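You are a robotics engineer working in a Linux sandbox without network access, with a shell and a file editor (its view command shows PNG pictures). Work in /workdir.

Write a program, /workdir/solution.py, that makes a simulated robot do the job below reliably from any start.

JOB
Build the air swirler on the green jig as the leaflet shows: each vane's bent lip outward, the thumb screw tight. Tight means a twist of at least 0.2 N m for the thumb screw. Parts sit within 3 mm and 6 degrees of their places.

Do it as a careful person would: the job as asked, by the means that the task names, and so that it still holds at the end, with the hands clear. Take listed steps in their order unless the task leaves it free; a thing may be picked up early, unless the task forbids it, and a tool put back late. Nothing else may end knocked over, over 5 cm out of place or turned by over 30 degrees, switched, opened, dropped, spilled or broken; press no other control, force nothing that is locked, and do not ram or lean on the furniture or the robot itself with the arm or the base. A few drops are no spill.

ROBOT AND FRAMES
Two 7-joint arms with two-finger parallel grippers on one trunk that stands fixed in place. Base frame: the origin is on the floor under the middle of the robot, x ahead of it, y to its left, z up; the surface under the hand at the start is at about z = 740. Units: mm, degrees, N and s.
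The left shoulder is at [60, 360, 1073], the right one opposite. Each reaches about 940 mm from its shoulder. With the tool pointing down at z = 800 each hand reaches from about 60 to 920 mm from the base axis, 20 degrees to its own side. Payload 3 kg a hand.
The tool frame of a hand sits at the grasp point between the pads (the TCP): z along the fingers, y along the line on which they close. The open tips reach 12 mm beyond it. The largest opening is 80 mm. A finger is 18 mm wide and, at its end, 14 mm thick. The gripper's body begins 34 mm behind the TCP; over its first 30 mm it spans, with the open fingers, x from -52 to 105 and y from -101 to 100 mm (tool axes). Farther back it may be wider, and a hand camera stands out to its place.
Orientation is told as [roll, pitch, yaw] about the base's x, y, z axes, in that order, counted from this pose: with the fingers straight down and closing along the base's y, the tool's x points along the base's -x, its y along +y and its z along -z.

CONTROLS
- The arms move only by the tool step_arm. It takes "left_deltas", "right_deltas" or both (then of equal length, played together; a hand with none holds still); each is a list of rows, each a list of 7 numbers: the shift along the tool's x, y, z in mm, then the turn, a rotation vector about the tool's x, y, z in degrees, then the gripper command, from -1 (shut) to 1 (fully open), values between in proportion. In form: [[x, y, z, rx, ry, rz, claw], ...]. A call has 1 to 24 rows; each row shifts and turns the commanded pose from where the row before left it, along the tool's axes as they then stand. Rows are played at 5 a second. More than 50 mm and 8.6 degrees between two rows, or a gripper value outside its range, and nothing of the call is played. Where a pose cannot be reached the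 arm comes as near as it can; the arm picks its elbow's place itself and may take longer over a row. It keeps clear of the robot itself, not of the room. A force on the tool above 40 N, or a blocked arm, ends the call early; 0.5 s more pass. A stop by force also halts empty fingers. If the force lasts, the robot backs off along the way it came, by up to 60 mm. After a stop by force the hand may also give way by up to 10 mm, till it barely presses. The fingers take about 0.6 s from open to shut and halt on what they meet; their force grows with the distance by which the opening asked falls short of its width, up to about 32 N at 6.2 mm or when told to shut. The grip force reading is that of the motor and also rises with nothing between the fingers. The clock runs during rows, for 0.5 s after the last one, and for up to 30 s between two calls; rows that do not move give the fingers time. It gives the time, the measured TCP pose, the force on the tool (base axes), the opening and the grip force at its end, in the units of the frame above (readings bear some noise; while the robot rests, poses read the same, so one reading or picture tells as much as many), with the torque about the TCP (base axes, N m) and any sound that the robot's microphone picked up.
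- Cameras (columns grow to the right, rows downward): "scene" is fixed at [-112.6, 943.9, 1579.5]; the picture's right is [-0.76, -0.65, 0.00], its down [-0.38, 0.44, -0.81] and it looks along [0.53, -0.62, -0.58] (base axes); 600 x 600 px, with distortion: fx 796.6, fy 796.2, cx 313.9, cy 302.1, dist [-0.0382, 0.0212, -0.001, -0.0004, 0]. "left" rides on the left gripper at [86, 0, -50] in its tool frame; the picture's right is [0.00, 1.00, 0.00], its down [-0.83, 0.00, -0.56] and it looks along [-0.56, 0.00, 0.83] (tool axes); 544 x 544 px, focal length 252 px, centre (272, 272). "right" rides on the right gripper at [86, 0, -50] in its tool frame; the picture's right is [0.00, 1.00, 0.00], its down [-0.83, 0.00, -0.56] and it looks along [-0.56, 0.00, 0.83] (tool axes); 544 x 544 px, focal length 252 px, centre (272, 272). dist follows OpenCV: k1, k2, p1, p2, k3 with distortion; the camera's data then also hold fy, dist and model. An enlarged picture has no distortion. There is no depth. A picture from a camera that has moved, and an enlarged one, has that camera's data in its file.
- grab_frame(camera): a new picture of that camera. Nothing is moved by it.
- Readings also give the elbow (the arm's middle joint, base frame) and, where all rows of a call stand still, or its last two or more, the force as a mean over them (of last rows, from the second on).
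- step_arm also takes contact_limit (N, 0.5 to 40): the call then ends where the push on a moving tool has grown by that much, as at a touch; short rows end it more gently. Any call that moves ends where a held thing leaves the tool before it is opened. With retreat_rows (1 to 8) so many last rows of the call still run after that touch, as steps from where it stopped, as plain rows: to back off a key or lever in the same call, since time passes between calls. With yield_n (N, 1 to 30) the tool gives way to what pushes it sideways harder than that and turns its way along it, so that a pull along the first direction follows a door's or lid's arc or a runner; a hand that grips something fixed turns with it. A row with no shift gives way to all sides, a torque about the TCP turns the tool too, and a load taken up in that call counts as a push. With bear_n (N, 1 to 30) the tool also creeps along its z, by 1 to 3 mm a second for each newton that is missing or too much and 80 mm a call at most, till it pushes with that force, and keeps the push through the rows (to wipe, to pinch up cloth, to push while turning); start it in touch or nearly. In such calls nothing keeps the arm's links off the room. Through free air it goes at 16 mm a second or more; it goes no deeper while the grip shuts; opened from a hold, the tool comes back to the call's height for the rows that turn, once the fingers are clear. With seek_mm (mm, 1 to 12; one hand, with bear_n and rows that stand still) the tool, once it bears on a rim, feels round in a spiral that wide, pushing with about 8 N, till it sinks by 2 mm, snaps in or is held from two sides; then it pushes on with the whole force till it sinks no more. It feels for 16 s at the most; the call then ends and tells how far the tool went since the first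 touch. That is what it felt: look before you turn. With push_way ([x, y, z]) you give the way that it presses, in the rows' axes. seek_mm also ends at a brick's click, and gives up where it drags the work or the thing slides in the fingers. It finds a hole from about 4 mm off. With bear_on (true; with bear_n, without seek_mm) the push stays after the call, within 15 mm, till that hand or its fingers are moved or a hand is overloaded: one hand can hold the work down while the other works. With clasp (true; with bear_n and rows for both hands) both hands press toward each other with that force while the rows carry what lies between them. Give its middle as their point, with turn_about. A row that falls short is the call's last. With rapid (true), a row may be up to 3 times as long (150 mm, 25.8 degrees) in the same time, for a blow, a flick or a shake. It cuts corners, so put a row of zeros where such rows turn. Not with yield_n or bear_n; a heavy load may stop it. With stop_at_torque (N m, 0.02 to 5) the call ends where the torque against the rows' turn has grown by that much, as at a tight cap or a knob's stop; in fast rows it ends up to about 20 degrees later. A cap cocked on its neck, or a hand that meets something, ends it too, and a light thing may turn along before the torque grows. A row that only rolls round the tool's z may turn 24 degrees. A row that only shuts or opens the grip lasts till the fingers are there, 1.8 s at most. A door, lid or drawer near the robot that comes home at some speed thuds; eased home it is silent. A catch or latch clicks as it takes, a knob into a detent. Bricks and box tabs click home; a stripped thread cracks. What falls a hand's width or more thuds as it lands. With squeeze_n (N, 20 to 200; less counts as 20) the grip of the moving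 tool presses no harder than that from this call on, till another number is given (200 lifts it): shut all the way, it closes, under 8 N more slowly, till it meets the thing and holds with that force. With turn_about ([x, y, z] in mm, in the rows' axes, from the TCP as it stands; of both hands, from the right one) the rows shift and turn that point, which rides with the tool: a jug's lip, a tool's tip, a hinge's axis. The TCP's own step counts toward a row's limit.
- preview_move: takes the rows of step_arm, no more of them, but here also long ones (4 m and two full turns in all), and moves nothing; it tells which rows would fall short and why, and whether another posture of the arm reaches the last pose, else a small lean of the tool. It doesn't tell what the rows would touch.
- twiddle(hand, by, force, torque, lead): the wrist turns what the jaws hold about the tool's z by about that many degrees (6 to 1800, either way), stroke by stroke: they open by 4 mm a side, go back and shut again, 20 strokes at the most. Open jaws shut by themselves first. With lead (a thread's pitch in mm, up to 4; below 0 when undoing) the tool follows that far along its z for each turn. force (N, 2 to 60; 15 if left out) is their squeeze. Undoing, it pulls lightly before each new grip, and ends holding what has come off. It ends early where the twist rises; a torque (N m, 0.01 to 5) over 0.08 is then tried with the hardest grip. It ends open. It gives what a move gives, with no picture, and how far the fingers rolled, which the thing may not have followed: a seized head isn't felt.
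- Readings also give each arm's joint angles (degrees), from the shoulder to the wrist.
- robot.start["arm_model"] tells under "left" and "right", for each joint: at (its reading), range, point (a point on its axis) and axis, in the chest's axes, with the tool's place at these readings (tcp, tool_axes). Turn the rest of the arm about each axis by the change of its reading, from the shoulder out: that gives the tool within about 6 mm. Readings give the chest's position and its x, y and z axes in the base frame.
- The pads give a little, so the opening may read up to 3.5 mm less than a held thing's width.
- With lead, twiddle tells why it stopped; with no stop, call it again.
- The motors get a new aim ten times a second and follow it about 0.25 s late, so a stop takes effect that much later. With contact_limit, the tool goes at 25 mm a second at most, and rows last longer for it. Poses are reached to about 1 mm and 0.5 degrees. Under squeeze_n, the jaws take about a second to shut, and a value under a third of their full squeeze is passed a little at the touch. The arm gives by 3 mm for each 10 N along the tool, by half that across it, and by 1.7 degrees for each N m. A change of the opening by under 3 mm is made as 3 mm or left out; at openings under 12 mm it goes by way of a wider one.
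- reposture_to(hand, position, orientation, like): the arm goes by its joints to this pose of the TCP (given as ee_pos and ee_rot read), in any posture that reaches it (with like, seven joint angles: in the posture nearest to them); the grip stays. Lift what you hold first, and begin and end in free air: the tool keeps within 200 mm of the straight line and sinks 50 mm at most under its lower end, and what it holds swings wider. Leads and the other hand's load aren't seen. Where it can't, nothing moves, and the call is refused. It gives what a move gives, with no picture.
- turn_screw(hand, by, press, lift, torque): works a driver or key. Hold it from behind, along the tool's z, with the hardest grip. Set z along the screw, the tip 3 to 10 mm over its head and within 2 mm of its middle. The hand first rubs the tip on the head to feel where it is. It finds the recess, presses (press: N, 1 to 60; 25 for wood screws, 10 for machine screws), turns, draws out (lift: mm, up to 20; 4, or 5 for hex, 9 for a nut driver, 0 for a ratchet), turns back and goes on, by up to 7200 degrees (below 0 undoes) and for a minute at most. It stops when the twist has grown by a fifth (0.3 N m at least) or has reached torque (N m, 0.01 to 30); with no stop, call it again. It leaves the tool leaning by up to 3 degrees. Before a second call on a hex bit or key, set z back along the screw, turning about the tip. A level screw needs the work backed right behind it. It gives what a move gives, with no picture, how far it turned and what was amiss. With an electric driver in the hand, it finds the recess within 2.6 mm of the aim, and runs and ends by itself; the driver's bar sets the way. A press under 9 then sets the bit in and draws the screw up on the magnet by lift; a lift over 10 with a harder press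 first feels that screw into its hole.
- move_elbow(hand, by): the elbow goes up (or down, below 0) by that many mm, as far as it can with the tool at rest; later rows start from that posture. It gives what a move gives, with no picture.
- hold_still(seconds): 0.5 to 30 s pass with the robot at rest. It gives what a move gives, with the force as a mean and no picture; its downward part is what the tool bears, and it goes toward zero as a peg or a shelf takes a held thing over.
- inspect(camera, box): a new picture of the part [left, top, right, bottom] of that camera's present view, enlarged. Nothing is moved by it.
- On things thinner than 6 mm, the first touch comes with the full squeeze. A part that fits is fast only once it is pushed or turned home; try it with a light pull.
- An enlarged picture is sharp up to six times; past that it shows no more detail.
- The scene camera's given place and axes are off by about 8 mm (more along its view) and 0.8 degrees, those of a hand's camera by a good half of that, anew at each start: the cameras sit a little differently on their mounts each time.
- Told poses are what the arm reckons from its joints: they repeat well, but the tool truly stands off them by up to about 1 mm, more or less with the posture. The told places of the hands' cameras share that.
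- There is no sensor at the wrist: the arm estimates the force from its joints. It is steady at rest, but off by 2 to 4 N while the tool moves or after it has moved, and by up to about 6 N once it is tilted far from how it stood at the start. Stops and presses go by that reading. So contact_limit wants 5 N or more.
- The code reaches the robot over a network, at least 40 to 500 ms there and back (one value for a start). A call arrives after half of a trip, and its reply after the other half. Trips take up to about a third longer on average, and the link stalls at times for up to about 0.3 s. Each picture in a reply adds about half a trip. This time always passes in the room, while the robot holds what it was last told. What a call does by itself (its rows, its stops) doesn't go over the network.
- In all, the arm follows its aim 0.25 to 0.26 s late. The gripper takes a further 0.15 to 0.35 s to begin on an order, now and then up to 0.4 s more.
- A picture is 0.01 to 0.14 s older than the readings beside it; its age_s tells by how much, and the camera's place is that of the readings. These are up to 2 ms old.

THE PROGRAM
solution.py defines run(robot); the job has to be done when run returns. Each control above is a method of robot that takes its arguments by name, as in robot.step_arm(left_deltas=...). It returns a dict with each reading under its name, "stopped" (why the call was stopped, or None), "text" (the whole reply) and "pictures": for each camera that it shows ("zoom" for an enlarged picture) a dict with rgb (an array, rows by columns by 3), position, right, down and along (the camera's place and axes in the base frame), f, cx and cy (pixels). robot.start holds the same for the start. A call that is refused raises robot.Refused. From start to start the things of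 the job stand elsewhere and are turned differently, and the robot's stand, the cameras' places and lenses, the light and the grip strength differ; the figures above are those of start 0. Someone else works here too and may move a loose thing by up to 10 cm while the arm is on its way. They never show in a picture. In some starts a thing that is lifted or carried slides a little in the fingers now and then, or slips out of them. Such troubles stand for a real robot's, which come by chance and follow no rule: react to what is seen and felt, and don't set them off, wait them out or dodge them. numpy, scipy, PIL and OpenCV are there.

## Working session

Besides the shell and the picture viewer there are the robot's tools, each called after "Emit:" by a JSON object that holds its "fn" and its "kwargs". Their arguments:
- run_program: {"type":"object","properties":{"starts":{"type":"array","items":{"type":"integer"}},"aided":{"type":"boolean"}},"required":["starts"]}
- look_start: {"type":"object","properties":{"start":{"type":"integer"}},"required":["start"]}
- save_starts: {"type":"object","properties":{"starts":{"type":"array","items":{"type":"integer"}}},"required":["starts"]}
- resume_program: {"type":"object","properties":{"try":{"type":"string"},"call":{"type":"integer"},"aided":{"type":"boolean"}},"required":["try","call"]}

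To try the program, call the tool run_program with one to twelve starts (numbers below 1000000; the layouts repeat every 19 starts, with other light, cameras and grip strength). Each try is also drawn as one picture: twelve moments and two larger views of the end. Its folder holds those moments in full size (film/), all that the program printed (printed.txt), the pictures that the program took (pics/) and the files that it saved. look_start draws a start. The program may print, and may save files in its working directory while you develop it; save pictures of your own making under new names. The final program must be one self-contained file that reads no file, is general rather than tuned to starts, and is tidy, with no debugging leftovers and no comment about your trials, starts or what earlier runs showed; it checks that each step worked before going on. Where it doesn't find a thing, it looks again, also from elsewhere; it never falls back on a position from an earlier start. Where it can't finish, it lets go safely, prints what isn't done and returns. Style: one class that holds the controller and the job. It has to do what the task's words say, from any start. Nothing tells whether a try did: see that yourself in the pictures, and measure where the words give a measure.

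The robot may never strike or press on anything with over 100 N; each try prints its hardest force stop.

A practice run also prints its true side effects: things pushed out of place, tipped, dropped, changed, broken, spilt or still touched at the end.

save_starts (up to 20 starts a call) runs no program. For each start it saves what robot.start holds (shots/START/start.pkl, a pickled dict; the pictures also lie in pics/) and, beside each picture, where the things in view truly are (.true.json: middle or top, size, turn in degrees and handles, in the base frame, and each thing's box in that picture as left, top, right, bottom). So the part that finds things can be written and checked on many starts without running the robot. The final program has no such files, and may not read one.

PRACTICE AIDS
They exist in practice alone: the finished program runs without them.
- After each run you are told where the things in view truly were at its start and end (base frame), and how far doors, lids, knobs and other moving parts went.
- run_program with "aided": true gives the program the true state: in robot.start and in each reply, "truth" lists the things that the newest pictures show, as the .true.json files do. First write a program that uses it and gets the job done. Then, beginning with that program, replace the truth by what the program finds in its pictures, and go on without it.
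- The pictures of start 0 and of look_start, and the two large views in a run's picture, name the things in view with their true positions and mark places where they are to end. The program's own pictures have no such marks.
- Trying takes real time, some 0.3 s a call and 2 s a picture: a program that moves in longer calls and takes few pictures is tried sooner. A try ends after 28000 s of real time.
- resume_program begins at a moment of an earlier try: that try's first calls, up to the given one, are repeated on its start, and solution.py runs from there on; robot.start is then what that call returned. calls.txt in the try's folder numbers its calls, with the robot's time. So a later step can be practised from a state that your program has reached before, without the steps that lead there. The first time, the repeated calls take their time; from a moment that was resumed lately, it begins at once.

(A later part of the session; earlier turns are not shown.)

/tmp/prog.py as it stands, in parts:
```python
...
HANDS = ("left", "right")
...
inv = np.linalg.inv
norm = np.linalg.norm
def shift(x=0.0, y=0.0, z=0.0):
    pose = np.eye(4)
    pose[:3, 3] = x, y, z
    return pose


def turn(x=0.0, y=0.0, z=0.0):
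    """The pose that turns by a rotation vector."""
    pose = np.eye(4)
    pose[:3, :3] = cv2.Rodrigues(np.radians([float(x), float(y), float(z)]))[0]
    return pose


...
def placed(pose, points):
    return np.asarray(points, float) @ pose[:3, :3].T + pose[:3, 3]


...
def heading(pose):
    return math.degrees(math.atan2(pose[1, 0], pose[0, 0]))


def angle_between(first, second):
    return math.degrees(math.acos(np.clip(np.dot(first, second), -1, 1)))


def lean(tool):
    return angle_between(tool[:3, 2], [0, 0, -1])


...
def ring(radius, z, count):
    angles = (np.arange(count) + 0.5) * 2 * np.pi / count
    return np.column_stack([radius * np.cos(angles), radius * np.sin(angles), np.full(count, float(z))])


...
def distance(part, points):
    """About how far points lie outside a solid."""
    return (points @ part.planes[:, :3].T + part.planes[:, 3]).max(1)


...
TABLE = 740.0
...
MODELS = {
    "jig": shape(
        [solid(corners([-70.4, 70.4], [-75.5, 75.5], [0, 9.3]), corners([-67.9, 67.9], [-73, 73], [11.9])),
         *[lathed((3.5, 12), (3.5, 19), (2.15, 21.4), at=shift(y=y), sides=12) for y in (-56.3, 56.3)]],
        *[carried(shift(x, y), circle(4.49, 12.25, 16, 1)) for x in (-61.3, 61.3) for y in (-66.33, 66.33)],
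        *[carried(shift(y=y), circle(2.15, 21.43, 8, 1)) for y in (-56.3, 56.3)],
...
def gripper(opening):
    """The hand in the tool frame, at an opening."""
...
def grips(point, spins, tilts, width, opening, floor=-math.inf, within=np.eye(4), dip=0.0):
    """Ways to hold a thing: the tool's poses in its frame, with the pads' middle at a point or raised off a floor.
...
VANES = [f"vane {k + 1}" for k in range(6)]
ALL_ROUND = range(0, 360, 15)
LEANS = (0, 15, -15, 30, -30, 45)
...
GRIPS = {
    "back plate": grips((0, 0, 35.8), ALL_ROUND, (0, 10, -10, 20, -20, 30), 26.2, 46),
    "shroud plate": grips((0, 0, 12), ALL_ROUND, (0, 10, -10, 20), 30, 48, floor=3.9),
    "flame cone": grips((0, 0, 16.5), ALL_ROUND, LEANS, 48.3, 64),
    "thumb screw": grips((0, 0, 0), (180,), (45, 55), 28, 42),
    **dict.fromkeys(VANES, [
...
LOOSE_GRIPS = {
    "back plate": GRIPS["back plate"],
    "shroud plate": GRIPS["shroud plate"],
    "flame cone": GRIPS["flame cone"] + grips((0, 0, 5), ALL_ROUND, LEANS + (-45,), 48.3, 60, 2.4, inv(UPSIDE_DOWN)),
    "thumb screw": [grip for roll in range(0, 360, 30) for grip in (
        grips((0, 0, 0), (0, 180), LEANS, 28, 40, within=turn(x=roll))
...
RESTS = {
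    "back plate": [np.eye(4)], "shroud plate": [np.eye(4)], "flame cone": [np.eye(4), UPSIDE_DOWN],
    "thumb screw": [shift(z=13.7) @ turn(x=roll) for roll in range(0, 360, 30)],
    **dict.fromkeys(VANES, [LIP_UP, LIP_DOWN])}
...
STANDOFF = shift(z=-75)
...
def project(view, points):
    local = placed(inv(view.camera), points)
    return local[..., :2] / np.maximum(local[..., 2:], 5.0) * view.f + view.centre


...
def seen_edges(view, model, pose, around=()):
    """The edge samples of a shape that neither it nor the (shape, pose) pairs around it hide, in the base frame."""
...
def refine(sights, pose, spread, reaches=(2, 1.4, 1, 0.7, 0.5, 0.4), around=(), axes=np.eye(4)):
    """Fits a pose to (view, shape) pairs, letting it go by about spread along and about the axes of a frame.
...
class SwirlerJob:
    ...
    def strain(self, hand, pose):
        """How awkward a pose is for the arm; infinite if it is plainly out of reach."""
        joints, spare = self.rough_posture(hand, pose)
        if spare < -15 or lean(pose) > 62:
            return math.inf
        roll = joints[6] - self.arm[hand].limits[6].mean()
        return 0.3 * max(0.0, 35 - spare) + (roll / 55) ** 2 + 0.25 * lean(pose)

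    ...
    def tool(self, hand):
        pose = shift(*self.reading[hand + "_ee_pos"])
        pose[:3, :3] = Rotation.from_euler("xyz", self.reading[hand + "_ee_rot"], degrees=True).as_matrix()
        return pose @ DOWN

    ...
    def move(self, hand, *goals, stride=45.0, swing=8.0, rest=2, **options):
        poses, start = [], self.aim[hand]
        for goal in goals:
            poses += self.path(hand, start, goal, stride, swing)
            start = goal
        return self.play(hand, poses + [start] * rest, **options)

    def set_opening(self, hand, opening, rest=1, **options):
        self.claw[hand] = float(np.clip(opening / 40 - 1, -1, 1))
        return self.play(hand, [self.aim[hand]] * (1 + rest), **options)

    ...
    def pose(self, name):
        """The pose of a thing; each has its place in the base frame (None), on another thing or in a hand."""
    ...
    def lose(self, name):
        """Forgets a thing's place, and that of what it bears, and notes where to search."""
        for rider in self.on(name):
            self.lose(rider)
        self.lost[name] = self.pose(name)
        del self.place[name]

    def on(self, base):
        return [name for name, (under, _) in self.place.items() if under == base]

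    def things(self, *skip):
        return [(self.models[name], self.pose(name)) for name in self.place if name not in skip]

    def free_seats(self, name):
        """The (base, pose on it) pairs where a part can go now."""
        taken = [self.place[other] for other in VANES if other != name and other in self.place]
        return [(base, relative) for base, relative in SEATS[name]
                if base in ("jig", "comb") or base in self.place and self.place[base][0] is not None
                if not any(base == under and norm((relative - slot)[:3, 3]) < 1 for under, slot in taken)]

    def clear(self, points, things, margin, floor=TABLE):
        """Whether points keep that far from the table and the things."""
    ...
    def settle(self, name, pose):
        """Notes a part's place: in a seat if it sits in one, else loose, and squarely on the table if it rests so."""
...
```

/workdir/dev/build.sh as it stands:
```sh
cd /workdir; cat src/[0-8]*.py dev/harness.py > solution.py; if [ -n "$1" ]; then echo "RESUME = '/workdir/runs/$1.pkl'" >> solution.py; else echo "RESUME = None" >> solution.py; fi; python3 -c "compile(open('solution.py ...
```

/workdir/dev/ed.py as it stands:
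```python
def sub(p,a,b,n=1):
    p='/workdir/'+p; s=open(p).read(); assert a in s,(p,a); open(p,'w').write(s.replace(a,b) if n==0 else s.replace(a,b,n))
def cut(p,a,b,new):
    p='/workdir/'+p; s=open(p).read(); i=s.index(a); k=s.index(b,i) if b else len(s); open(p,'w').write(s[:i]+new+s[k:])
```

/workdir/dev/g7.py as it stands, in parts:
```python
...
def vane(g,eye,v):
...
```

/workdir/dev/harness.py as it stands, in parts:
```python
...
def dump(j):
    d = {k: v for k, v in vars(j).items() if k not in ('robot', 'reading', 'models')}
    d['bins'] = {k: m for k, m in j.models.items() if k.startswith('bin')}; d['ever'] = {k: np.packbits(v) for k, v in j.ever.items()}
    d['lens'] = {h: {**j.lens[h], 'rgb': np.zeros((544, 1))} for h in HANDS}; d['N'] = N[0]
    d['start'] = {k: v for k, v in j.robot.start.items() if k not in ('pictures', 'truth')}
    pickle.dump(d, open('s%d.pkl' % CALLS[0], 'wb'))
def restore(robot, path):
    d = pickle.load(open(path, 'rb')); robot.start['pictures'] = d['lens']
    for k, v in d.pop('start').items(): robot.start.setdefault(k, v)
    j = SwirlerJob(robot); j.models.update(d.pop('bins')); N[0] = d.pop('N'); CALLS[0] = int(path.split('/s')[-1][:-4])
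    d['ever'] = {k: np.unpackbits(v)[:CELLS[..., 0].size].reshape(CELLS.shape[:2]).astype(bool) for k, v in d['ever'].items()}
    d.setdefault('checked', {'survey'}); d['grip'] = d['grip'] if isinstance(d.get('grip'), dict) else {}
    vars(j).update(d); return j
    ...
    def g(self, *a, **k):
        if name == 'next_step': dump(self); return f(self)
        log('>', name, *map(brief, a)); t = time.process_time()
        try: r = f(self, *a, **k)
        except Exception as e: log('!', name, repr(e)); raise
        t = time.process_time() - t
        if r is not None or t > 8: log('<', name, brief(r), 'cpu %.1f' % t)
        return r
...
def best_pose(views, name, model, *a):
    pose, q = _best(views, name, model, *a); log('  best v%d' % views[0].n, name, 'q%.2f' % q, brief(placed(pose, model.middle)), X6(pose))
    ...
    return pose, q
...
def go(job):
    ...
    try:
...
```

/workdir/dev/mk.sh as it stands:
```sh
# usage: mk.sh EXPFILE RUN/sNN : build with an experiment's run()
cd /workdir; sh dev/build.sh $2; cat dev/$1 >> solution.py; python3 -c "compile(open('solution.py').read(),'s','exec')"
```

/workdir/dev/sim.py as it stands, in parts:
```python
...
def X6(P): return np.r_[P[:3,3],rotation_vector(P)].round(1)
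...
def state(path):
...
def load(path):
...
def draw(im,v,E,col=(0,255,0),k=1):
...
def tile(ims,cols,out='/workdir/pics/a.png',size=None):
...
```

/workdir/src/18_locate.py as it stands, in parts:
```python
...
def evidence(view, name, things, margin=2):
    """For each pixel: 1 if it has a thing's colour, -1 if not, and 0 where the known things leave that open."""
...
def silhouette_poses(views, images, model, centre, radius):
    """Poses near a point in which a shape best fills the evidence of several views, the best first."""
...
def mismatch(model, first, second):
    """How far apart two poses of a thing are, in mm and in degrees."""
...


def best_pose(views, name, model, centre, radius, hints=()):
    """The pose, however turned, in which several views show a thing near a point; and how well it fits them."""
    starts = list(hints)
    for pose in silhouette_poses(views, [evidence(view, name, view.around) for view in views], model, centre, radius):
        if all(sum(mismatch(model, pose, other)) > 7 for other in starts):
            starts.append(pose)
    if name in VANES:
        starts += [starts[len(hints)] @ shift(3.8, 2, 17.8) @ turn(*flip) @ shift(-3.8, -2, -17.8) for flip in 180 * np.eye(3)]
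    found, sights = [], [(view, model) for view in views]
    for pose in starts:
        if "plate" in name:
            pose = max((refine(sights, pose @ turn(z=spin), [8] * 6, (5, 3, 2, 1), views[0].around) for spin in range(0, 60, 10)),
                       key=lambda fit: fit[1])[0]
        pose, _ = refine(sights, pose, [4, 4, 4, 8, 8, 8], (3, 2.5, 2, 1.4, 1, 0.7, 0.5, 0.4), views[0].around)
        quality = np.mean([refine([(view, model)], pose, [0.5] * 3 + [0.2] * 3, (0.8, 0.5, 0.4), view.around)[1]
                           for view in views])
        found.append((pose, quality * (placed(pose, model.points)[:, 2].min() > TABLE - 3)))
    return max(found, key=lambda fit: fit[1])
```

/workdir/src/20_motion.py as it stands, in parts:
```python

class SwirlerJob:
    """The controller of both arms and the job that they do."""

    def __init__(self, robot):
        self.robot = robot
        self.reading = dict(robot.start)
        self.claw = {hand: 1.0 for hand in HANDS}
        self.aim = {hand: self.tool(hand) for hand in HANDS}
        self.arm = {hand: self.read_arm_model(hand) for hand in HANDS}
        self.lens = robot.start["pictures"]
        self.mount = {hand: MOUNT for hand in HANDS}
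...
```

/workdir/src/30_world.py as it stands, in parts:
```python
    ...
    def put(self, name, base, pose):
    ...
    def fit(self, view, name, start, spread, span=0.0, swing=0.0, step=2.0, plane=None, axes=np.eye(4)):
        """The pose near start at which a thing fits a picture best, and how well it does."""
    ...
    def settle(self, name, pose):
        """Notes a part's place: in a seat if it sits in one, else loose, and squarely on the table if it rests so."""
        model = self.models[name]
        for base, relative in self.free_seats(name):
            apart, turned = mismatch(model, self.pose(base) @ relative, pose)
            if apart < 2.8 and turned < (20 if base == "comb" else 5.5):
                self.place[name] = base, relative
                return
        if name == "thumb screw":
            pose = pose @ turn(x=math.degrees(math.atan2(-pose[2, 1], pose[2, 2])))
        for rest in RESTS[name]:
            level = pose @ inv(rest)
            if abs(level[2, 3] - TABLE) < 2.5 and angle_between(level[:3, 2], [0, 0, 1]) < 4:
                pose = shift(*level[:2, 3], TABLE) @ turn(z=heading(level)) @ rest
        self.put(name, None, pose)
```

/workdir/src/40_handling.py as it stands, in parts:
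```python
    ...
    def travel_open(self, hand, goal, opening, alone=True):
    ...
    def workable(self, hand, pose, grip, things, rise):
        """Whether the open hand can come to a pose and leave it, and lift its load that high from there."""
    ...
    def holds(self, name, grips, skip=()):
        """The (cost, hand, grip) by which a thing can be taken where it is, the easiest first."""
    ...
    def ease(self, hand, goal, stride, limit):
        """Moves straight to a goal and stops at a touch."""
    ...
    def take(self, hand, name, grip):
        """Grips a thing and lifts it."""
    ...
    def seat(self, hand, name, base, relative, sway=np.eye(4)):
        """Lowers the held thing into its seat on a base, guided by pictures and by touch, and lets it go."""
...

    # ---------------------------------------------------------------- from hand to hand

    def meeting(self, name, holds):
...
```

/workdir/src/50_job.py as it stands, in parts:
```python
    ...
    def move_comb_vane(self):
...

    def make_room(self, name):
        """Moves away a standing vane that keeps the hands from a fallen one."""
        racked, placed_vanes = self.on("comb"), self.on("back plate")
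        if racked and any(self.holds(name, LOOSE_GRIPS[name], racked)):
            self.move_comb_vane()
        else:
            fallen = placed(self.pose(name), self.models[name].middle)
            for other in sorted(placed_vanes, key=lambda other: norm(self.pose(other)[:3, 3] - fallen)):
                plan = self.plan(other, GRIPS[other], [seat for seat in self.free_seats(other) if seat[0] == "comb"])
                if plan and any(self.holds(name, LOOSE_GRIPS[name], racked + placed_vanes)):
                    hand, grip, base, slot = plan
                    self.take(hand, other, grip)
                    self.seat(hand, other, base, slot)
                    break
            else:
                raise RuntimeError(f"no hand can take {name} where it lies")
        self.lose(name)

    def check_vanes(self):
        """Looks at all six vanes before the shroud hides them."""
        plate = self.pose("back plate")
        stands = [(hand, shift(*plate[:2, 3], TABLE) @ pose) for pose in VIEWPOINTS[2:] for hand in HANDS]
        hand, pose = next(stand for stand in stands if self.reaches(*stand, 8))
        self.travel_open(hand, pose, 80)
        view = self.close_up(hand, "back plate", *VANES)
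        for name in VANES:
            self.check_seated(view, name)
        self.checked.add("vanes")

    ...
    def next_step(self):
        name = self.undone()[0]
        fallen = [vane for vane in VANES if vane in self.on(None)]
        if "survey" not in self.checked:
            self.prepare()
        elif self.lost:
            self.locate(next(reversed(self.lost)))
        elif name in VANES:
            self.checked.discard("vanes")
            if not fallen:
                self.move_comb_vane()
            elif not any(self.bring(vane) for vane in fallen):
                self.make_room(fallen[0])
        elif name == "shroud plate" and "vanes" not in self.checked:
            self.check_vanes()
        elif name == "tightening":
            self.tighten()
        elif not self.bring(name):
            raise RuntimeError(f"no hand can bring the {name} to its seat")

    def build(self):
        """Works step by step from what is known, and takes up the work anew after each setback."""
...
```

```bash
cd /workdir/dev; cat > l3.py <<'E'
from sim import *
ims=[]
for run,name,c in (('017_start44','vane 3',(738,109)),('018_start47','vane 5',(744,-221)),('019_start52','vane 6',(553,-17)),('020_start56','vane 2',(651,120))):
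    j=state(max(glob.glob('/workdir/runs/%s/s*.pkl'%run))[14:-4]); V=[load(p[14:-4]) for p in sorted(glob.glob('/workdir/runs/%s/v*.pkl'%run))][:4]
    for v in V: v.around=j.things(name)+[(gripper(80).in_view,v.tool)]
    p,q=best_pose(V,name,j.models[name],np.array([*c,760.]),126); print(run,X6(p),'%.2f'%q, 'low %.1f'%placed(p,j.models[name].points)[:,2].min())
    for v in V[:3]:
        c0=project(v,placed(p,j.models[name].middle)).astype(int); im=v.rgb.copy(); draw(im,v,seen_edges(v,j.models[name],p,v.around))
        im=cv2.copyMakeBorder(im,200,200,200,200,cv2.BORDER_CONSTANT); ims.append(im[c0[1]+50:c0[1]+350,c0[0]+50:c0[0]+350])
    j.settle(name,p); print('  ',X6(j.pose(name)))
    for skip in ((),j.on('comb'),j.on('back plate'),j.on('comb')+j.on('back plate'),['block'],[n for n in j.place if n!=name]):
        H=list(j.holds(name,LOOSE_GRIPS[name],skip)); print('  skip',skip,'holds',len(H),[(round(c),h,round(g.width),X6(g.pose)[:3]) for c,h,g in H[:2]])
    pickle.dump(p,open('/tmp/%s.pkl'%run,'wb'))
tile(ims,6,size=300)
E
python3 l3.py
```

```text
017_start44 [ 725.1  116.4  763.1   -2.9  121.3 -112.2] 0.55 low 750.5
   [ 725.1  116.4  763.1   -2.9  121.3 -112.2]
  skip () holds 0 []
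  skip ['vane 4', 'vane 5', 'vane 6'] holds 0 []
  skip ['vane 1', 'vane 2'] holds 0 []
  skip ['vane 4', 'vane 5', 'vane 6', 'vane 1', 'vane 2'] holds 0 []
  skip ['block'] holds 0 []
  skip ['jig', 'shroud plate', 'leaflet', 'flame cone', 'thumb screw', 'block', 'back plate', 'comb', 'vane 1', 'vane 2', 'vane 4', 'vane 5', 'vane 6', 'bin 14', 'bin 15', 'bin 16'] holds 92 [(3, 'right', 36, array([21.4, -8.5, 17.8])), (4, 'left', 50, array([  0.6, -12.4,  17.8]))]
018_start47 [ 774.1 -243.6  751.7  -91.7    0.6    5.5] 0.44 low 742.1
   [ 774.1 -243.6  751.7  -91.7    0.6    5.5]
  skip () holds 0 []
  skip ['vane 2', 'vane 3', 'vane 4'] holds 2 [(4, 'right', 50, array([  0.6, -12.4,  17.8])), (8, 'right', 50, array([  0.6, -12.4,  17.8]))]
  skip ['vane 1', 'vane 6'] holds 0 []
  skip ['vane 2', 'vane 3', 'vane 4', 'vane 1', 'vane 6'] holds 2 [(4, 'right', 50, array([  0.6, -12.4,  17.8])), (8, 'right', 50, array([  0.6, -12.4,  17.8]))]
  skip ['block'] holds 2 [(1, 'right', 36, array([21.4, -8.5, 17.8])), (6, 'right', 36, array([21.4, -8.5, 17.8]))]
  skip ['jig', 'back plate', 'shroud plate', 'block', 'comb', 'vane 1', 'vane 2', 'vane 3', 'vane 4', 'vane 6', 'flame cone', 'thumb screw', 'leaflet', 'bin 14', 'bin 15', 'bin 16'] holds 12 [(1, 'right', 36, array([21.4, -8.5, 17.8])), (1, 'right', 50, array([  1.2, -11.7,  17.8]))]
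019_start52 [528.8 -58.1 744.8 -66.3 -69.   56.3] 0.72 low 740.5
   [528.8 -58.1 743.8 -66.4 -68.3  57. ]
  skip () holds 26 [(0, 'right', 36, array([21.9, -7.2, 17.8])), (0, 'right', 50, array([  1.7, -10.5,  17.8]))]
  skip ['vane 4', 'vane 5'] holds 26 [(0, 'right', 36, array([21.9, -7.2, 17.8])), (0, 'right', 50, array([  1.7, -10.5,  17.8]))]
  skip ['vane 1', 'vane 2', 'vane 3'] holds 39 [(0, 'right', 36, array([21.9, -7.2, 17.8])), (0, 'right', 50, array([  1.7, -10.5,  17.8]))]
  skip ['vane 4', 'vane 5', 'vane 1', 'vane 2', 'vane 3'] holds 39 [(0, 'right', 36, array([21.9, -7.2, 17.8])), (0, 'right', 50, array([  1.7, -10.5,  17.8]))]
  skip ['block'] holds 26 [(0, 'right', 36, array([21.9, -7.2, 17.8])), (0, 'right', 50, array([  1.7, -10.5,  17.8]))]
  skip ['leaflet', 'jig', 'back plate', 'shroud plate', 'flame cone', 'block', 'comb', 'vane 1', 'vane 2', 'vane 3', 'vane 4', 'vane 5', 'thumb screw', 'bin 14', 'bin 15', 'bin 16'] holds 107 [(0, 'right', 36, array([21.9, -7.2, 17.8])), (0, 'right', 50, array([  1.7, -10.5,  17.8]))]
020_start56 [ 661.8  115.6  765.4  -47.5   94.1 -110.7] 0.48 low 761.4
   [ 661.8  115.6  765.4  -47.5   94.1 -110.7]
  skip () holds 0 []
  skip ['vane 3', 'vane 4'] holds 0 []
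  skip ['vane 1', 'vane 5', 'vane 6'] holds 0 []
  skip ['vane 3', 'vane 4', 'vane 1', 'vane 5', 'vane 6'] holds 0 []
  skip ['block'] holds 0 []
  skip ['jig', 'back plate', 'shroud plate', 'thumb screw', 'flame cone', 'leaflet', 'block', 'comb', 'vane 1', 'vane 3', 'vane 4', 'vane 5', 'vane 6', 'bin 14', 'bin 15', 'bin 16'] holds 115 [(2, 'left', 38, array([ 5.6, -9.8,  6. ])), (2, 'left', 38, array([ 5.6, -9.8, 12. ]))]
```

View /workdir/pics/a.png

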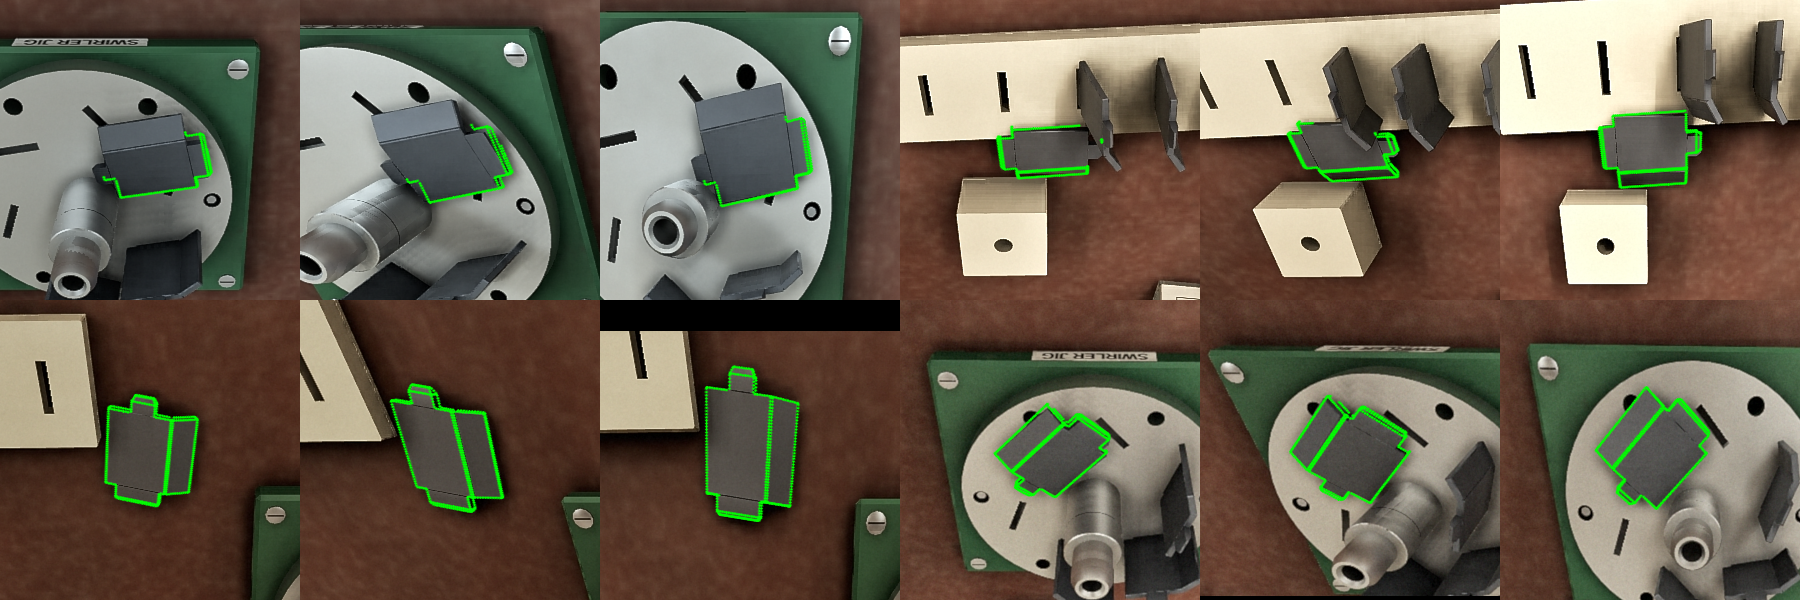

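```bash
cd /workdir/dev; cat ed.py; cat > /tmp/e.py <<'E'
from ed import *
sub('../src/18_locate.py','''        found.append((pose, quality * (placed(pose, model.points)[:, 2].min() > TABLE - 3)))
''','''        points = placed(pose, model.points)
        depths = [distance(part, placed(inv(where), points)) for other, where in views[0].around for part in other.solids]
        buried = np.mean(np.min([points[:, 2] - TABLE, *depths], axis=0) < -2)
        found.append((pose, quality * (1 - 2 * buried)))
''')
cut('../src/30_world.py','''        for rest in RESTS[name]:
            level = pose @ inv(rest)''','''        self.put(name, None, pose)
''','''        middle = placed(pose, model.middle)
        floors = [TABLE] + [placed(where, other.solids[0].points)[:, 2].max() for other, where in self.things(name)
                            if distance(other.solids[0], placed(inv(where), [middle]))[0] < model.radius / 2]
        for rest, floor in itertools.product(RESTS[name], floors):
            level = pose @ inv(rest)
            resting = turn(z=heading(level)) @ rest
            way = middle - placed(resting, model.middle)
            if abs(way[2] - floor) < 2.5 and angle_between(level[:3, 2], [0, 0, 1]) < 5:
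                pose = shift(*way[:2], floor) @ resting
                break
''')
E
python3 /tmp/e.py 2>&1 || (cp /tmp/e.py e_tmp.py; python3 e_tmp.py); tail -25 ../src/30_world.py
```

```text
def sub(p,a,b,n=1):
    p='/workdir/'+p; s=open(p).read(); assert a in s,(p,a); open(p,'w').write(s.replace(a,b) if n==0 else s.replace(a,b,n))
def cut(p,a,b,new):
    p='/workdir/'+p; s=open(p).read(); i=s.index(a); k=s.index(b,i) if b else len(s); open(p,'w').write(s[:i]+new+s[k:])
Traceback (most recent call last):
  File "/tmp/e.py", line 1, in <module>
    from ed import *
ModuleNotFoundError: No module named 'ed'
                views = self.views_round(name, centre, radius)
                pose, quality = best_pose(views, name, model, centre, search, hints) if len(views) > 1 else (None, 0)
                if quality < 0.3:
                    break
                centre, hints = placed(pose, model.middle), [pose]
            if quality > 0.45:
                del self.lost[name]
                return self.settle(name, pose)
        raise RuntimeError(f"the {name} was not found again")

    def settle(self, name, pose):
        """Notes a part's place: in a seat if it sits in one, else loose, and squarely on the table if it rests so."""
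        model = self.models[name]
        for base, relative in self.free_seats(name):
            apart, turned = mismatch(model, self.pose(base) @ relative, pose)
            if apart < 2.8 and turned < (20 if base == "comb" else 5.5):
                self.place[name] = base, relative
                return
        if name == "thumb screw":
            pose = pose @ turn(x=math.degrees(math.atan2(-pose[2, 1], pose[2, 2])))
        for rest in RESTS[name]:
            level = pose @ inv(rest)
            if abs(level[2, 3] - TABLE) < 2.5 and angle_between(level[:3, 2], [0, 0, 1]) < 4:
                pose = shift(*level[:2, 3], TABLE) @ turn(z=heading(level)) @ rest
        self.put(name, None, pose)Traceback (most recent call last):
  File "/workdir/dev/e_tmp.py", line 2, in <module>
    sub('../src/18_locate.py','''        found.append((pose, quality * (placed(pose, model.points)[:, 2].min() > TABLE - 3)))
    ~~~^^^^^^^^^^^^^^^^^^^^^^^^^^^^^^^^^^^^^^^^^^^^^^^^^^^^^^^^^^^^^^^^^^^^^^^^^^^^^^^^^^^^^^^^^^^^^^^^^^^^^^^^^^^^^^^^^^^^^^
    ''','''        points = placed(pose, model.points)
    ^^^^^^^^^^^^^^^^^^^^^^^^^^^^^^^^^^^^^^^^^^^^^^^^^^
    ...<2 lines>...
            found.append((pose, quality * (1 - 2 * buried)))
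            ^^^^^^^^^^^^^^^^^^^^^^^^^^^^^^^^^^^^^^^^^^^^^^^^
    ''')
    ^^^^
  File "/workdir/dev/ed.py", line 2, in sub
    p='/workdir/'+p; s=open(p).read(); assert a in s,(p,a); open(p,'w').write(s.replace(a,b) if n==0 else s.replace(a,b,n))
                       ~~~~^^^
FileNotFoundError: [Errno 2] No such file or directory: '/workdir/../src/18_locate.py'
```

```bash
cd /workdir/dev; sed -i 's#\.\./src#src#' e_tmp.py; python3 e_tmp.py; cat > e_tmp.py <<'E'
from ed import *
sub('src/40_handling.py','''    # ---------------------------------------------------------------- from hand to hand
''','''    # ---------------------------------------------------------------- drawing a fallen part into the open

    def plan_drag(self, name):
        """The hand, its pose with the shut fingertips on a part, and the level way that takes that toward free room."""
        model, things = self.models[name], self.things(name)
        points, middle = placed(self.pose(name), model.points), placed(self.pose(name), model.middle)
        tall = np.vstack([placed(where, other.points) for other, where in things])
        tall = tall[tall[:, 2] > points[:, 2].min() + 5]
        ways = sorted(ring(26, 0, 16), key=lambda way: -norm((tall - middle - way)[:, :2], axis=1).min())
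        for give, way, ahead in itertools.product((1.5, 6), ways[:9], (0.15, 0.45)):
            spot = middle + ahead * way
            under = points[norm((points - spot)[:, :2], axis=1) < 8, 2]
            if len(under) and all(self.clear(points + share * way + [0, 0, 2], things, -give) for share in (0.3, 0.6, 1)):
                touches = grips((*spot[:2], TABLE), ALL_ROUND[::2], LEANS[:5], 0, 0, under.max())
                for hand, touch in sorted(itertools.product(HANDS, touches), key=lambda o: self.strain(o[0], o[1].pose)):
                    if all(self.workable(hand, shift(*share * way) @ touch.pose, touch, things, 0) for share in (0, 0.5, 1)):
                        return hand, touch.pose, way
        return None

    def drag(self, name, hand, touch, way):
        self.travel_open(hand, touch @ STANDOFF, 0)
        if self.ease(hand, shift(z=4) @ touch, 12, 10):
            self.ease(hand, shift(z=-8) @ touch, 1.0, 6)
        self.move(hand, shift(z=-1) @ self.aim[hand], rest=0)
        self.ease(hand, shift(*way) @ self.aim[hand], 3, 18)
        self.move(hand, self.aim[hand] @ STANDOFF, stride=15)
        self.put(name, None, shift(*way) @ self.pose(name))
        self.lose(name)

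    # ---------------------------------------------------------------- from hand to hand
''')
E
python3 e_tmp.py; cat > l3.py <<'E'
from sim import *
for run,name,c in (('017_start44','vane 3',(738,109)),('018_start47','vane 5',(744,-221)),('019_start52','vane 6',(553,-17)),('020_start56','vane 2',(651,120))):
    j=state(max(glob.glob('/workdir/runs/%s/s*.pkl'%run))[14:-4]); V=[load(p[14:-4]) for p in sorted(glob.glob('/workdir/runs/%s/v*.pkl'%run))][:4]
    for v in V: v.around=j.things(name)+[(gripper(80).in_view,v.tool)]
    p,q=best_pose(V,name,j.models[name],np.array([*c,760.]),126); print(run,X6(p),'%.2f'%q, 'low %.1f'%placed(p,j.models[name].points)[:,2].min())
    j.settle(name,p); print('  ',X6(j.pose(name)), 'plate',X6(j.pose('back plate')))
    H=list(j.holds(name,LOOSE_GRIPS[name])); print('  holds',len(H),[(round(c),h,round(g.width),X6(g.pose)[:3],round(lean(j.pose(name)@g.pose))) for c,h,g in H[:2]])
    t=time.time(); D=j.plan_drag(name); print('  drag',D and (D[0],X6(D[1]),round(lean(D[1])),D[2].round()),'%.1fs'%(time.time()-t))
    if D:
        j.put(name,None,shift(*D[2])@j.pose(name)); H=list(j.holds(name,LOOSE_GRIPS[name])); print('  then holds',len(H),[(round(c),h,round(g.width),X6(g.pose)[:3],round(lean(j.pose(name)@g.pose))) for c,h,g in H[:2]])
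E
python3 l3.py
```

```text
017_start44 [ 725.1  116.4  763.1   -2.9  121.3 -112.2] 0.30 low 750.5
   [ 725.1  116.4  763.1   -2.9  121.3 -112.2] plate [749.2  69.9 752.    0.    0.  -30. ]
  holds 0 []
  drag ('left', array([721.9,  97.1, 776.9,  83.3, 144.3, -11. ]), 15, array([-22., -14.,   0.])) 2.9s
  then holds 6 [(5, 'right', 38, array([  5.8, -11. ,   5.3]), 20), (5, 'right', 38, array([  5.8, -11. ,  11.3]), 20)]
018_start47 [ 774.1 -243.6  751.7  -91.7    0.6    5.5] 0.44 low 742.1
   [ 774.1 -243.6  751.7  -91.7    0.6    5.5] plate [748.8  20.1 752.    0.    0.  -29.9]
  holds 0 []
  drag ('right', array([ 777.5, -221.9,  764.8,    0. ,  180. ,    0. ]), 0, array([ 5., 26.,  0.])) 0.1s
  then holds 4 [(1, 'right', 50, array([  1.2, -11.7,  17.8]), 2), (6, 'right', 50, array([  1.2, -11.7,  17.8]), 2)]
019_start52 [528.8 -58.1 744.8 -66.3 -69.   56.3] 0.72 low 740.5
   [528.8 -58.1 743.8 -66.4 -68.3  57. ] plate [600.2  70.4 752.    0.    0.   30.1]
  holds 26 [(0, 'right', 36, array([21.9, -7.2, 17.8]), 0), (0, 'right', 50, array([  1.7, -10.5,  17.8]), 0)]
  drag ('left', array([515.5, -50.9, 759.2, 127.3, 127.3,  -0. ]), 0, array([26.,  5.,  0.])) 0.1s
  then holds 24 [(0, 'right', 36, array([21.9, -7.2, 17.8]), 0), (0, 'right', 50, array([  1.7, -10.5,  17.8]), 0)]
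020_start56 [ 661.8  115.6  765.4  -47.5   94.1 -110.7] 0.48 low 761.4
   [ 661.8  115.6  765.4  -47.5   94.1 -110.7] plate [700.8 120.  752.    0.    0.  -30.1]
  holds 0 []
  drag ('right', array([668.4,  97.8, 783.1, -46.6, 173.9,   0. ]), 0, array([-22., -14.,   0.])) 0.1s
  then holds 23 [(2, 'right', 36, array([21.9, -7.2, 17.8]), 6), (3, 'left', 36, array([21.9, -7.2, 17.8]), 6)]
```

```bash
cd /workdir/dev; cat > e_tmp.py <<'E'
from ed import *
sub('src/18_locate.py','''        pose, _ = refine(sights, pose, [4, 4, 4, 8, 8, 8], (3, 2.5, 2, 1.4, 1, 0.7, 0.5, 0.4), views[0].around)
''','''        pose, _ = refine(sights, pose, [4, 4, 4, 8, 8, 8], (3, 2.5, 2, 1.4), raised)
        pose, _ = refine(sights, pose, [4, 4, 4, 8, 8, 8], (1.4, 1, 0.7, 0.5, 0.4), views[0].around)
''')
sub('src/18_locate.py','''    found, sights = [], [(view, model) for view in views]
''','''    found, sights = [], [(view, model) for view in views]
    raised = [(other, shift(z=-9) @ where) for other, where in views[0].around]
''')
E
python3 e_tmp.py; sed -i 's/raised/sunk/g' ../src/18_locate.py; python3 l3.py
```

```text
017_start44 [ 724.8  116.2  763.9  -13.6  117.5 -126.3] 0.40 low 757.4
   [ 724.8  116.2  763.9  -13.6  117.5 -126.3] plate [749.2  69.9 752.    0.    0.  -30. ]
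  holds 0 []
  drag ('left', array([722.3, 101. , 779. ,  90. , 155.9,  -0. ]), 0, array([-14.,  22.,   0.])) 0.1s
  then holds 38 [(2, 'left', 38, array([ 5.6, -9.8, 18. ]), 8), (2, 'left', 38, array([ 5.6, -9.8, 12. ]), 8)]
018_start47 [ 774.2 -243.6  752.   -92.6    1.4    5.7] 0.45 low 741.6
   [ 774.2 -243.6  752.   -92.6    1.4    5.7] plate [748.8  20.1 752.    0.    0.  -29.9]
  holds 0 []
  drag ('right', array([ 777.6, -221.9,  764.9,    0. ,  180. ,    0. ]), 0, array([ 5., 26.,  0.])) 0.0s
  then holds 2 [(2, 'right', 50, array([  1.2, -11.7,  17.8]), 3), (6, 'right', 50, array([  1.2, -11.7,  17.8]), 3)]
019_start52 [528.8 -58.1 744.8 -66.3 -69.   56.2] 0.72 low 740.4
   [528.8 -58.1 743.8 -66.4 -68.3  57. ] plate [600.2  70.4 752.    0.    0.   30.1]
  holds 26 [(0, 'right', 36, array([21.9, -7.2, 17.8]), 0), (0, 'right', 50, array([  1.7, -10.5,  17.8]), 0)]
  drag ('left', array([515.5, -50.9, 759.2, 127.3, 127.3,  -0. ]), 0, array([26.,  5.,  0.])) 0.0s
  then holds 24 [(0, 'right', 36, array([21.9, -7.2, 17.8]), 0), (0, 'right', 50, array([  1.7, -10.5,  17.8]), 0)]
020_start56 [ 661.9  115.4  764.5  -47.7   92.6 -112.2] 0.49 low 760.7
   [ 661.9  115.4  764.5  -47.7   92.6 -112.2] plate [700.8 120.  752.    0.    0.  -30.1]
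  holds 0 []
  drag ('right', array([ 668.4,   96.8,  784.3, -119.3,  119.3,   15.7]), 15, array([-22., -14.,   0.])) 0.1s
  then holds 17 [(2, 'right', 36, array([21.9, -7.2, 17.8]), 7), (3, 'left', 36, array([21.9, -7.2, 17.8]), 7)]
```

```bash
cd /workdir/dev; cat > e_tmp.py <<'E'
from ed import *
cut('src/18_locate.py','def best_pose(','''

class SwirlerJob''' if 0 else None,'''def rested(name, pose, things, angle, reach):
    """The nearest pose in which a part rests squarely on the table or on a thing, if one is that near; else None."""
    model = MODELS["vane" if name in VANES else name]
    if name == "thumb screw":
        pose = pose @ turn(x=math.degrees(math.atan2(-pose[2, 1], pose[2, 2])))
    middle, found = placed(pose, model.middle), [(1.0, None)]
    floors = [TABLE] + [placed(where, other.solids[0].points)[:, 2].max() for other, where in things
                        if distance(other.solids[0], placed(inv(where), [middle]))[0] < model.radius / 2]
    for rest, floor in itertools.product(RESTS[name], floors):
        level = pose @ inv(rest)
        resting = turn(z=heading(level)) @ rest
        way = middle - placed(resting, model.middle)
        found.append((max(abs(way[2] - floor) / reach, angle_between(level[:3, 2], [0, 0, 1]) / angle),
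                      shift(*way[:2], floor) @ resting))
    return min(found, key=lambda option: option[0])[1]


def best_pose(views, name, model, centre, radius, hints=()):
    """The pose, however turned, in which several views show a thing near a point; and how well it fits them."""
    around, sights, starts = views[0].around, [(view, model) for view in views], list(hints)
    for pose in silhouette_poses(views, [evidence(view, name, view.around) for view in views], model, centre, radius):
        if all(sum(mismatch(model, pose, other)) > 7 for other in starts):
            starts.append(pose)
    if name in VANES:
        starts += [starts[len(hints)] @ shift(3.8, 2, 17.8) @ turn(*flip) @ shift(-3.8, -2, -17.8) for flip in 180 * np.eye(3)]

    def judged(pose):
        points = placed(pose, model.points)
        depths = [distance(part, placed(inv(where), points)) for other, where in around for part in other.solids]
        buried = np.mean(np.min([points[:, 2] - TABLE, *depths], axis=0) < -2)
        return (1 - 2 * buried) * np.mean([refine([(view, model)], pose, [0.5] * 3 + [0.2] * 3, (0.8, 0.5, 0.4), view.around)[1]
                                           for view in views])

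    found = []
    for pose in starts:
        if "plate" in name:
            pose = max((refine(sights, pose @ turn(z=spin), [8] * 6, (5, 3, 2, 1), around) for spin in range(0, 60, 10)),
                       key=lambda fit: fit[1])[0]
        pose, _ = refine(sights, pose, [4, 4, 4, 8, 8, 8], (3, 2.5, 2, 1.4, 1, 0.7, 0.5, 0.4), around)
        found.append((pose, judged(pose)))
        pose = rested(name, pose, around, 30, 10)
        if pose is not None:
            pose, _ = refine(sights, pose, [4, 4, 0.05, 0.05, 0.05, 8], (3, 2, 1.4, 1, 0.7, 0.5), around)
            found.append((pose, judged(pose) + 0.05))
    return max(found, key=lambda fit: fit[1])
''')
cut('src/30_world.py','''        if name == "thumb screw":
            pose = pose @ turn(x=''',None,'''        resting = rested(name, pose, self.things(name), 4, 2.5)
        self.put(name, None, pose if resting is None else resting)
''')
sub('src/30_world.py','else loose, and squarely on the table if it rests so','else loose')
E
python3 e_tmp.py; tail -3 ../src/18_locate.py; head -5 ../src/20_motion.py; python3 l3.py
```

```text
            pose, _ = refine(sights, pose, [4, 4, 0.05, 0.05, 0.05, 8], (3, 2, 1.4, 1, 0.7, 0.5), around)
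            found.append((pose, judged(pose) + 0.05))
    return max(found, key=lambda fit: fit[1])


class SwirlerJob:
    """The controller of both arms and the job that they do."""

017_start44 [ 724.9  116.2  765.8  -24.5  122.6 -124.9] 0.45 low 762.0
   [ 724.9  116.2  765.8  -24.5  122.6 -124.9] plate [749.2  69.9 752.    0.    0.  -30. ]
  holds 9 [(5, 'right', 36, array([22.8, -8.3, 17.8]), 12), (5, 'left', 36, array([22.8, -8.3, 17.8]), 12)]
  drag ('left', array([722.8, 101.2, 781.2,  90. , 155.9,  -0. ]), 0, array([-14.,  22.,   0.])) 0.1s
  then holds 36 [(0, 'left', 38, array([ 5.6, -9.8, 28. ]), 0), (0, 'left', 38, array([ 5.6, -9.8, 18. ]), 0)]
018_start47 [ 773.5 -243.6  754.8  -89.7   -8.3   -5.8] 0.45 low 751.0
   [ 773.5 -243.6  754.8  -89.7   -8.3   -5.8] plate [748.8  20.1 752.    0.    0.  -29.9]
  holds 4 [(1, 'right', 50, array([  1.7, -10.5,  17.8]), 0), (5, 'right', 50, array([  1.7, -10.5,  17.8]), 0)]
  drag ('right', array([ 775. , -228.9,  769.6,  -90. ,  155.9,    0. ]), 0, array([-14., -22.,   0.])) 0.0s
  then holds 4 [(1, 'right', 36, array([21.9, -7.2, 17.8]), 0), (5, 'right', 36, array([21.9, -7.2, 17.8]), 0)]
019_start52 [528.9 -58.2 744.  -66.4 -68.3  57. ] 0.73 low 740.2
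   [528.9 -58.2 743.8 -66.4 -68.3  57.1] plate [600.2  70.4 752.    0.    0.   30.1]
  holds 26 [(0, 'right', 36, array([21.9, -7.2, 17.8]), 0), (0, 'right', 50, array([  1.7, -10.5,  17.8]), 0)]
  drag ('left', array([509.6, -48.5, 759.2, 127.3, 127.3,  -0. ]), 0, array([-14.,  22.,   0.])) 0.0s
  then holds 57 [(0, 'right', 36, array([21.9, -7.2, 17.8]), 0), (0, 'right', 50, array([  1.7, -10.5,  17.8]), 0)]
020_start56 [ 661.8  115.6  765.4  -47.5   94.1 -110.7] 0.48 low 761.4
   [ 661.8  115.6  765.4  -47.5   94.1 -110.7] plate [700.8 120.  752.    0.    0.  -30.1]
  holds 0 []
  drag ('right', array([668.4,  97.8, 783.1, -46.6, 173.9,   0. ]), 0, array([-22., -14.,   0.])) 0.1s
  then holds 23 [(2, 'right', 36, array([21.9, -7.2, 17.8]), 6), (3, 'left', 36, array([21.9, -7.2, 17.8]), 6)]
```

```bash
cd /workdir/dev; cat > e_tmp.py <<'E'
from ed import *
sub('src/18_locate.py','''    floors = [TABLE] + [placed(where, other.solids[0].points)[:, 2].max() for other, where in things
                        if distance(other.solids[0], placed(inv(where), [middle]))[0] < model.radius / 2]
''','''    tops = [(placed(where, other.solids[0].points)[:, 2].max(), other.solids[0], where) for other, where in things]
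    floors = [TABLE] + [top for top, part, where in tops if distance(part, placed(inv(where), [[*middle[:2], top - 1]]))[0] < 0]
''')
cut('src/50_job.py','    def make_room(','    def check_vanes','''    def make_room(self, name):
        """Frees a fallen part that no hand can take: by clearing the comb, drawing it away or unseating a vane."""
        racked, seated = self.on("comb"), self.on("back plate")
        if racked and name in VANES and self.pose("comb") is not None and not self.clear(
                placed(self.pose(name), self.models[name].points), [(self.models[vane], self.pose(vane)) for vane in racked], 25, 0):
            try:
                self.move_comb_vane()
                return self.lose(name)
            except RuntimeError:
                if any(self.on(hand) for hand in HANDS) or self.lost:
                    raise
        plan = self.plan_drag(name)
        if plan:
            return self.drag(name, *plan)
        fallen = placed(self.pose(name), self.models[name].middle)
        for other in sorted(set(seated) & set(VANES), key=lambda other: norm(self.pose(other)[:3, 3] - fallen)):
            plan = self.plan(other, GRIPS[other], [seat for seat in self.free_seats(other) if seat[0] == "comb"])
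            if plan and name in VANES:
                hand, grip, base, slot = plan
                self.take(hand, other, grip)
                self.seat(hand, other, base, slot)
                return self.lose(name)
        raise RuntimeError(f"no hand can bring the {name} to its seat")

''')
sub('src/50_job.py','''            raise RuntimeError(f"no hand can bring the {name} to its seat")

    def build''','''            self.make_room(name)

    def build''')
E
python3 e_tmp.py; cat > exp.py <<'E'
import glob
CASES = {96: ('016_start42', 54, 'back plate'), 186: ('016_start44', 121, 'vane 3'), 178: ('016_start47', 123, 'vane 5'), 217: ('016_start52', 129, 'vane 6'), 246: ('016_start56', 157, 'vane 2')}
def resume(robot):
    folder, call, name = CASES[round(robot.start['time_s'])]
    n = max(k for k in [int(p.split('/s')[-1][:-4]) for p in glob.glob('/workdir/runs/%s/s*.pkl' % folder)] if k <= call)
    j = JOB[0] = restore(robot, '/workdir/runs/%s/s%d.pkl' % (folder, n)); CALLS[0] = call; N[0] = 100
    j.aim = {h: j.tool(h) for h in HANDS}
    return j, name
def run(robot):
    j, name = resume(robot)
    hand = min(HANDS, key=lambda h: j.tool(h)[2, 3])
    j.put(name, None, shift(*j.tool(hand)[:3, 3]) @ shift(z=-30)); j.lose(name)
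    j.set_opening(hand, 80); j.move(hand, shift(z=60) @ j.aim[hand])
    step = j.next_step; count = [0]
    def limited():
        count[0] += 1
        if count[0] > 8 or (not j.lost and not any(v in j.on(None) for v in VANES) and name in j.place and j.place[name][0]): raise KeyError('stop')
        step()
    j.next_step = limited
    go(j)
E
sh mk.sh exp.py
```

```text
(no output)
```

Emit:
{"fn": "resume_program", "kwargs": {"try": "016_start52", "call": 129}}

```text
start 52: the program crashed; ended at 219 s after 0 calls; force stops 0; side effects: sw vane6 is still touched; picture: runs/021_start52/film.png
truly, at the start (base frame, mm): back plate middle [536.0, 267.0, 773.0], turned -158.0 degrees; swirl vane middle [484.0, -88.0, 769.0], turned 1.0 degrees; swirl vane middle [485.0, -124.0, 769.0], turned 1.0 degrees; swirl vane middle [485.0, -160.0, 769.0], turned 1.0 degrees; swirl vane middle [485.0, -196.0, 769.0], turned 1.0 degrees; swirl vane middle [486.0, -232.0, 769.0], turned 1.0 degrees; swirl vane middle [486.0, -268.0, 769.0], turned 1.0 degrees; shroud plate middle [649.0, 476.0, 747.0], turned 152.0 degrees; flame cone middle [744.0, -202.0, 750.0], turned 158.0 degrees; thumb screw middle [593.0, -354.0, 754.0], turned -3.0 degrees; vane comb middle [482.0, -181.0, 745.0], turned -89.0 degrees; swirler leaflet middle [909.0, 151.0, 873.0], turned -91.0 degrees; screw block middle [670.0, -200.0, 754.0], turned -90.0 degrees
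truly, at the end (base frame, mm): back plate middle [600.0, 70.0, 785.0], turned -150.0 degrees; swirl vane middle [559.0, 74.0, 781.0], turned -140.0 degrees; swirl vane middle [618.0, 32.0, 781.0], turned -20.0 degrees; swirl vane middle [576.0, 37.0, 781.0], turned -80.0 degrees; swirl vane middle [583.0, 109.0, 804.0], turned 160.0 degrees; shroud plate middle [649.0, 476.0, 747.0], turned 152.0 degrees; swirler leaflet middle [909.0, 151.0, 873.0], turned -91.0 degrees
Traceback (most recent call last):
  File "solution.py", line 1856, in run
    j, name = resume(robot)
              ~~~~~~^^^^^^^
  File "solution.py", line 1850, in resume
    folder, call, name = CASES[round(robot.start['time_s'])]
                         ~~~~~^^^^^^^^^^^^^^^^^^^^^^^^^^^^^^
KeyError: 219
```

Emit:
{"fn": "resume_program", "kwargs": {"try": "016_start56", "call": 157}}

```text
start 56: the program ran to its end; ended at 250 s after 2 calls; force stops 0; side effects: none; picture: runs/022_start56/film.png
truly, at the start (base frame, mm): back plate middle [502.0, 157.0, 773.0], turned 45.0 degrees; swirl vane middle [580.0, 1.0, 769.0], turned -30.0 degrees; swirl vane middle [562.0, -30.0, 769.0], turned -30.0 degrees; swirl vane middle [544.0, -61.0, 769.0], turned -30.0 degrees; swirl vane middle [526.0, -92.0, 769.0], turned -30.0 degrees; swirl vane middle [507.0, -124.0, 769.0], turned -30.0 degrees; swirl vane middle [489.0, -155.0, 769.0], turned -30.0 degrees; shroud plate middle [655.0, 420.0, 747.0], turned -147.0 degrees; flame cone middle [832.0, 79.0, 750.0], turned -71.0 degrees; thumb screw middle [794.0, -39.0, 754.0], turned -171.0 degrees; vane comb middle [530.0, -78.0, 745.0], turned -120.0 degrees; screw block middle [770.0, -150.0, 754.0], turned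 -90.0 degrees
truly, at the end (base frame, mm): back plate middle [701.0, 120.0, 785.0], turned 30.0 degrees; swirl vane middle [742.0, 116.0, 781.0], turned 40.0 degrees; swirl vane middle [671.0, 100.0, 765.0], turned -135.0 degrees; swirl vane middle [544.0, -61.0, 769.0], turned -30.0 degrees; swirl vane middle [526.0, -92.0, 769.0], turned -30.0 degrees; swirl vane middle [725.0, 153.0, 781.0], turned 101.0 degrees; swirl vane middle [684.0, 157.0, 781.0], turned 160.0 degrees; shroud plate middle [655.0, 420.0, 747.0], turned -147.0 degrees; flame cone middle [832.0, 79.0, 750.0], turned -71.0 degrees; thumb screw middle [794.0, -39.0, 754.0], turned -171.0 degrees; vane comb middle [530.0, -77.0, 745.0], turned -120.0 degrees; screw block middle [770.0, -150.0, 754.0], turned -90.0 degrees; swirler leaflet middle [1014.0, 48.0, 873.0], turned -93.0 degrees
CRASH AttributeError("Can't get local object 'run.<locals>.limited'")
```

```bash
cd /workdir/runs; for r in 017_start44 018_start47 019_start52 020_start56 021_start52; do echo $r; ls $r | tr '\n' ' '; echo; grep -c . $r/calls.txt; head -3 $r/calls.txt | cut -c1-150; done; sed -n 124,132p 016_start52/calls.txt | cut -c1-120
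```

```text
017_start44
calls.txt film film.png log.txt pics printed.txt s123.pkl solution.py v101.jpg v101.pkl v102.jpg v102.pkl v103.jpg v103.pkl v104.jpg v104.pkl v105.jpg v105.pkl v106.jpg v106.pkl 
135
1 0.8 s step_arm
2 3.8 s step_arm
3 4.7 s step_arm
018_start47
calls.txt film film.png log.txt pics printed.txt s125.pkl solution.py v101.jpg v101.pkl v102.jpg v102.pkl v103.jpg v103.pkl v104.jpg v104.pkl v105.jpg v105.pkl v106.jpg v106.pkl 
137
1 0.8 s step_arm
2 4.0 s step_arm
3 4.8 s step_arm
019_start52
calls.txt film film.png log.txt pics printed.txt s131.pkl solution.py v101.jpg v101.pkl v102.jpg v102.pkl v103.jpg v103.pkl v104.jpg v104.pkl v105.jpg v105.pkl v106.jpg v106.pkl 
145
1 1.3 s step_arm
2 4.4 s step_arm
3 5.3 s step_arm
020_start56
calls.txt film film.png log.txt pics printed.txt s159.pkl solution.py v101.jpg v101.pkl v102.jpg v102.pkl v103.jpg v103.pkl v104.jpg v104.pkl v105.jpg v105.pkl v106.jpg v106.pkl 
171
1 0.8 s step_arm
2 3.5 s step_arm
3 4.4 s step_arm
021_start52
calls.txt film film.png log.txt printed.txt solution.py 
129
1 1.3 s step_arm
2 4.4 s step_arm
3 5.3 s step_arm
124 206.2 s step_arm
125 207.7 s step_arm
126 210.0 s step_arm
127 211.5 s step_arm
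128 212.8 s step_arm
129 216.9 s step_arm
```

```bash
cd /workdir/dev; python3 - <<'E'
s=open('exp.py').read()
s=s[:s.index('    step = j.next_step')]+'''    step = SwirlerJob.next_step; count = [0]
    def limited(self):
        count[0] += 1
        if count[0] > 8 or (not j.lost and not any(v in j.on(None) for v in VANES) and name in j.place and j.place[name][0]): raise KeyError('stop')
        step(self)
    SwirlerJob.next_step = limited
    go(j)
'''
open('exp.py','w').write(s)
E
sh mk.sh exp.py
```

```text
(no output)
```

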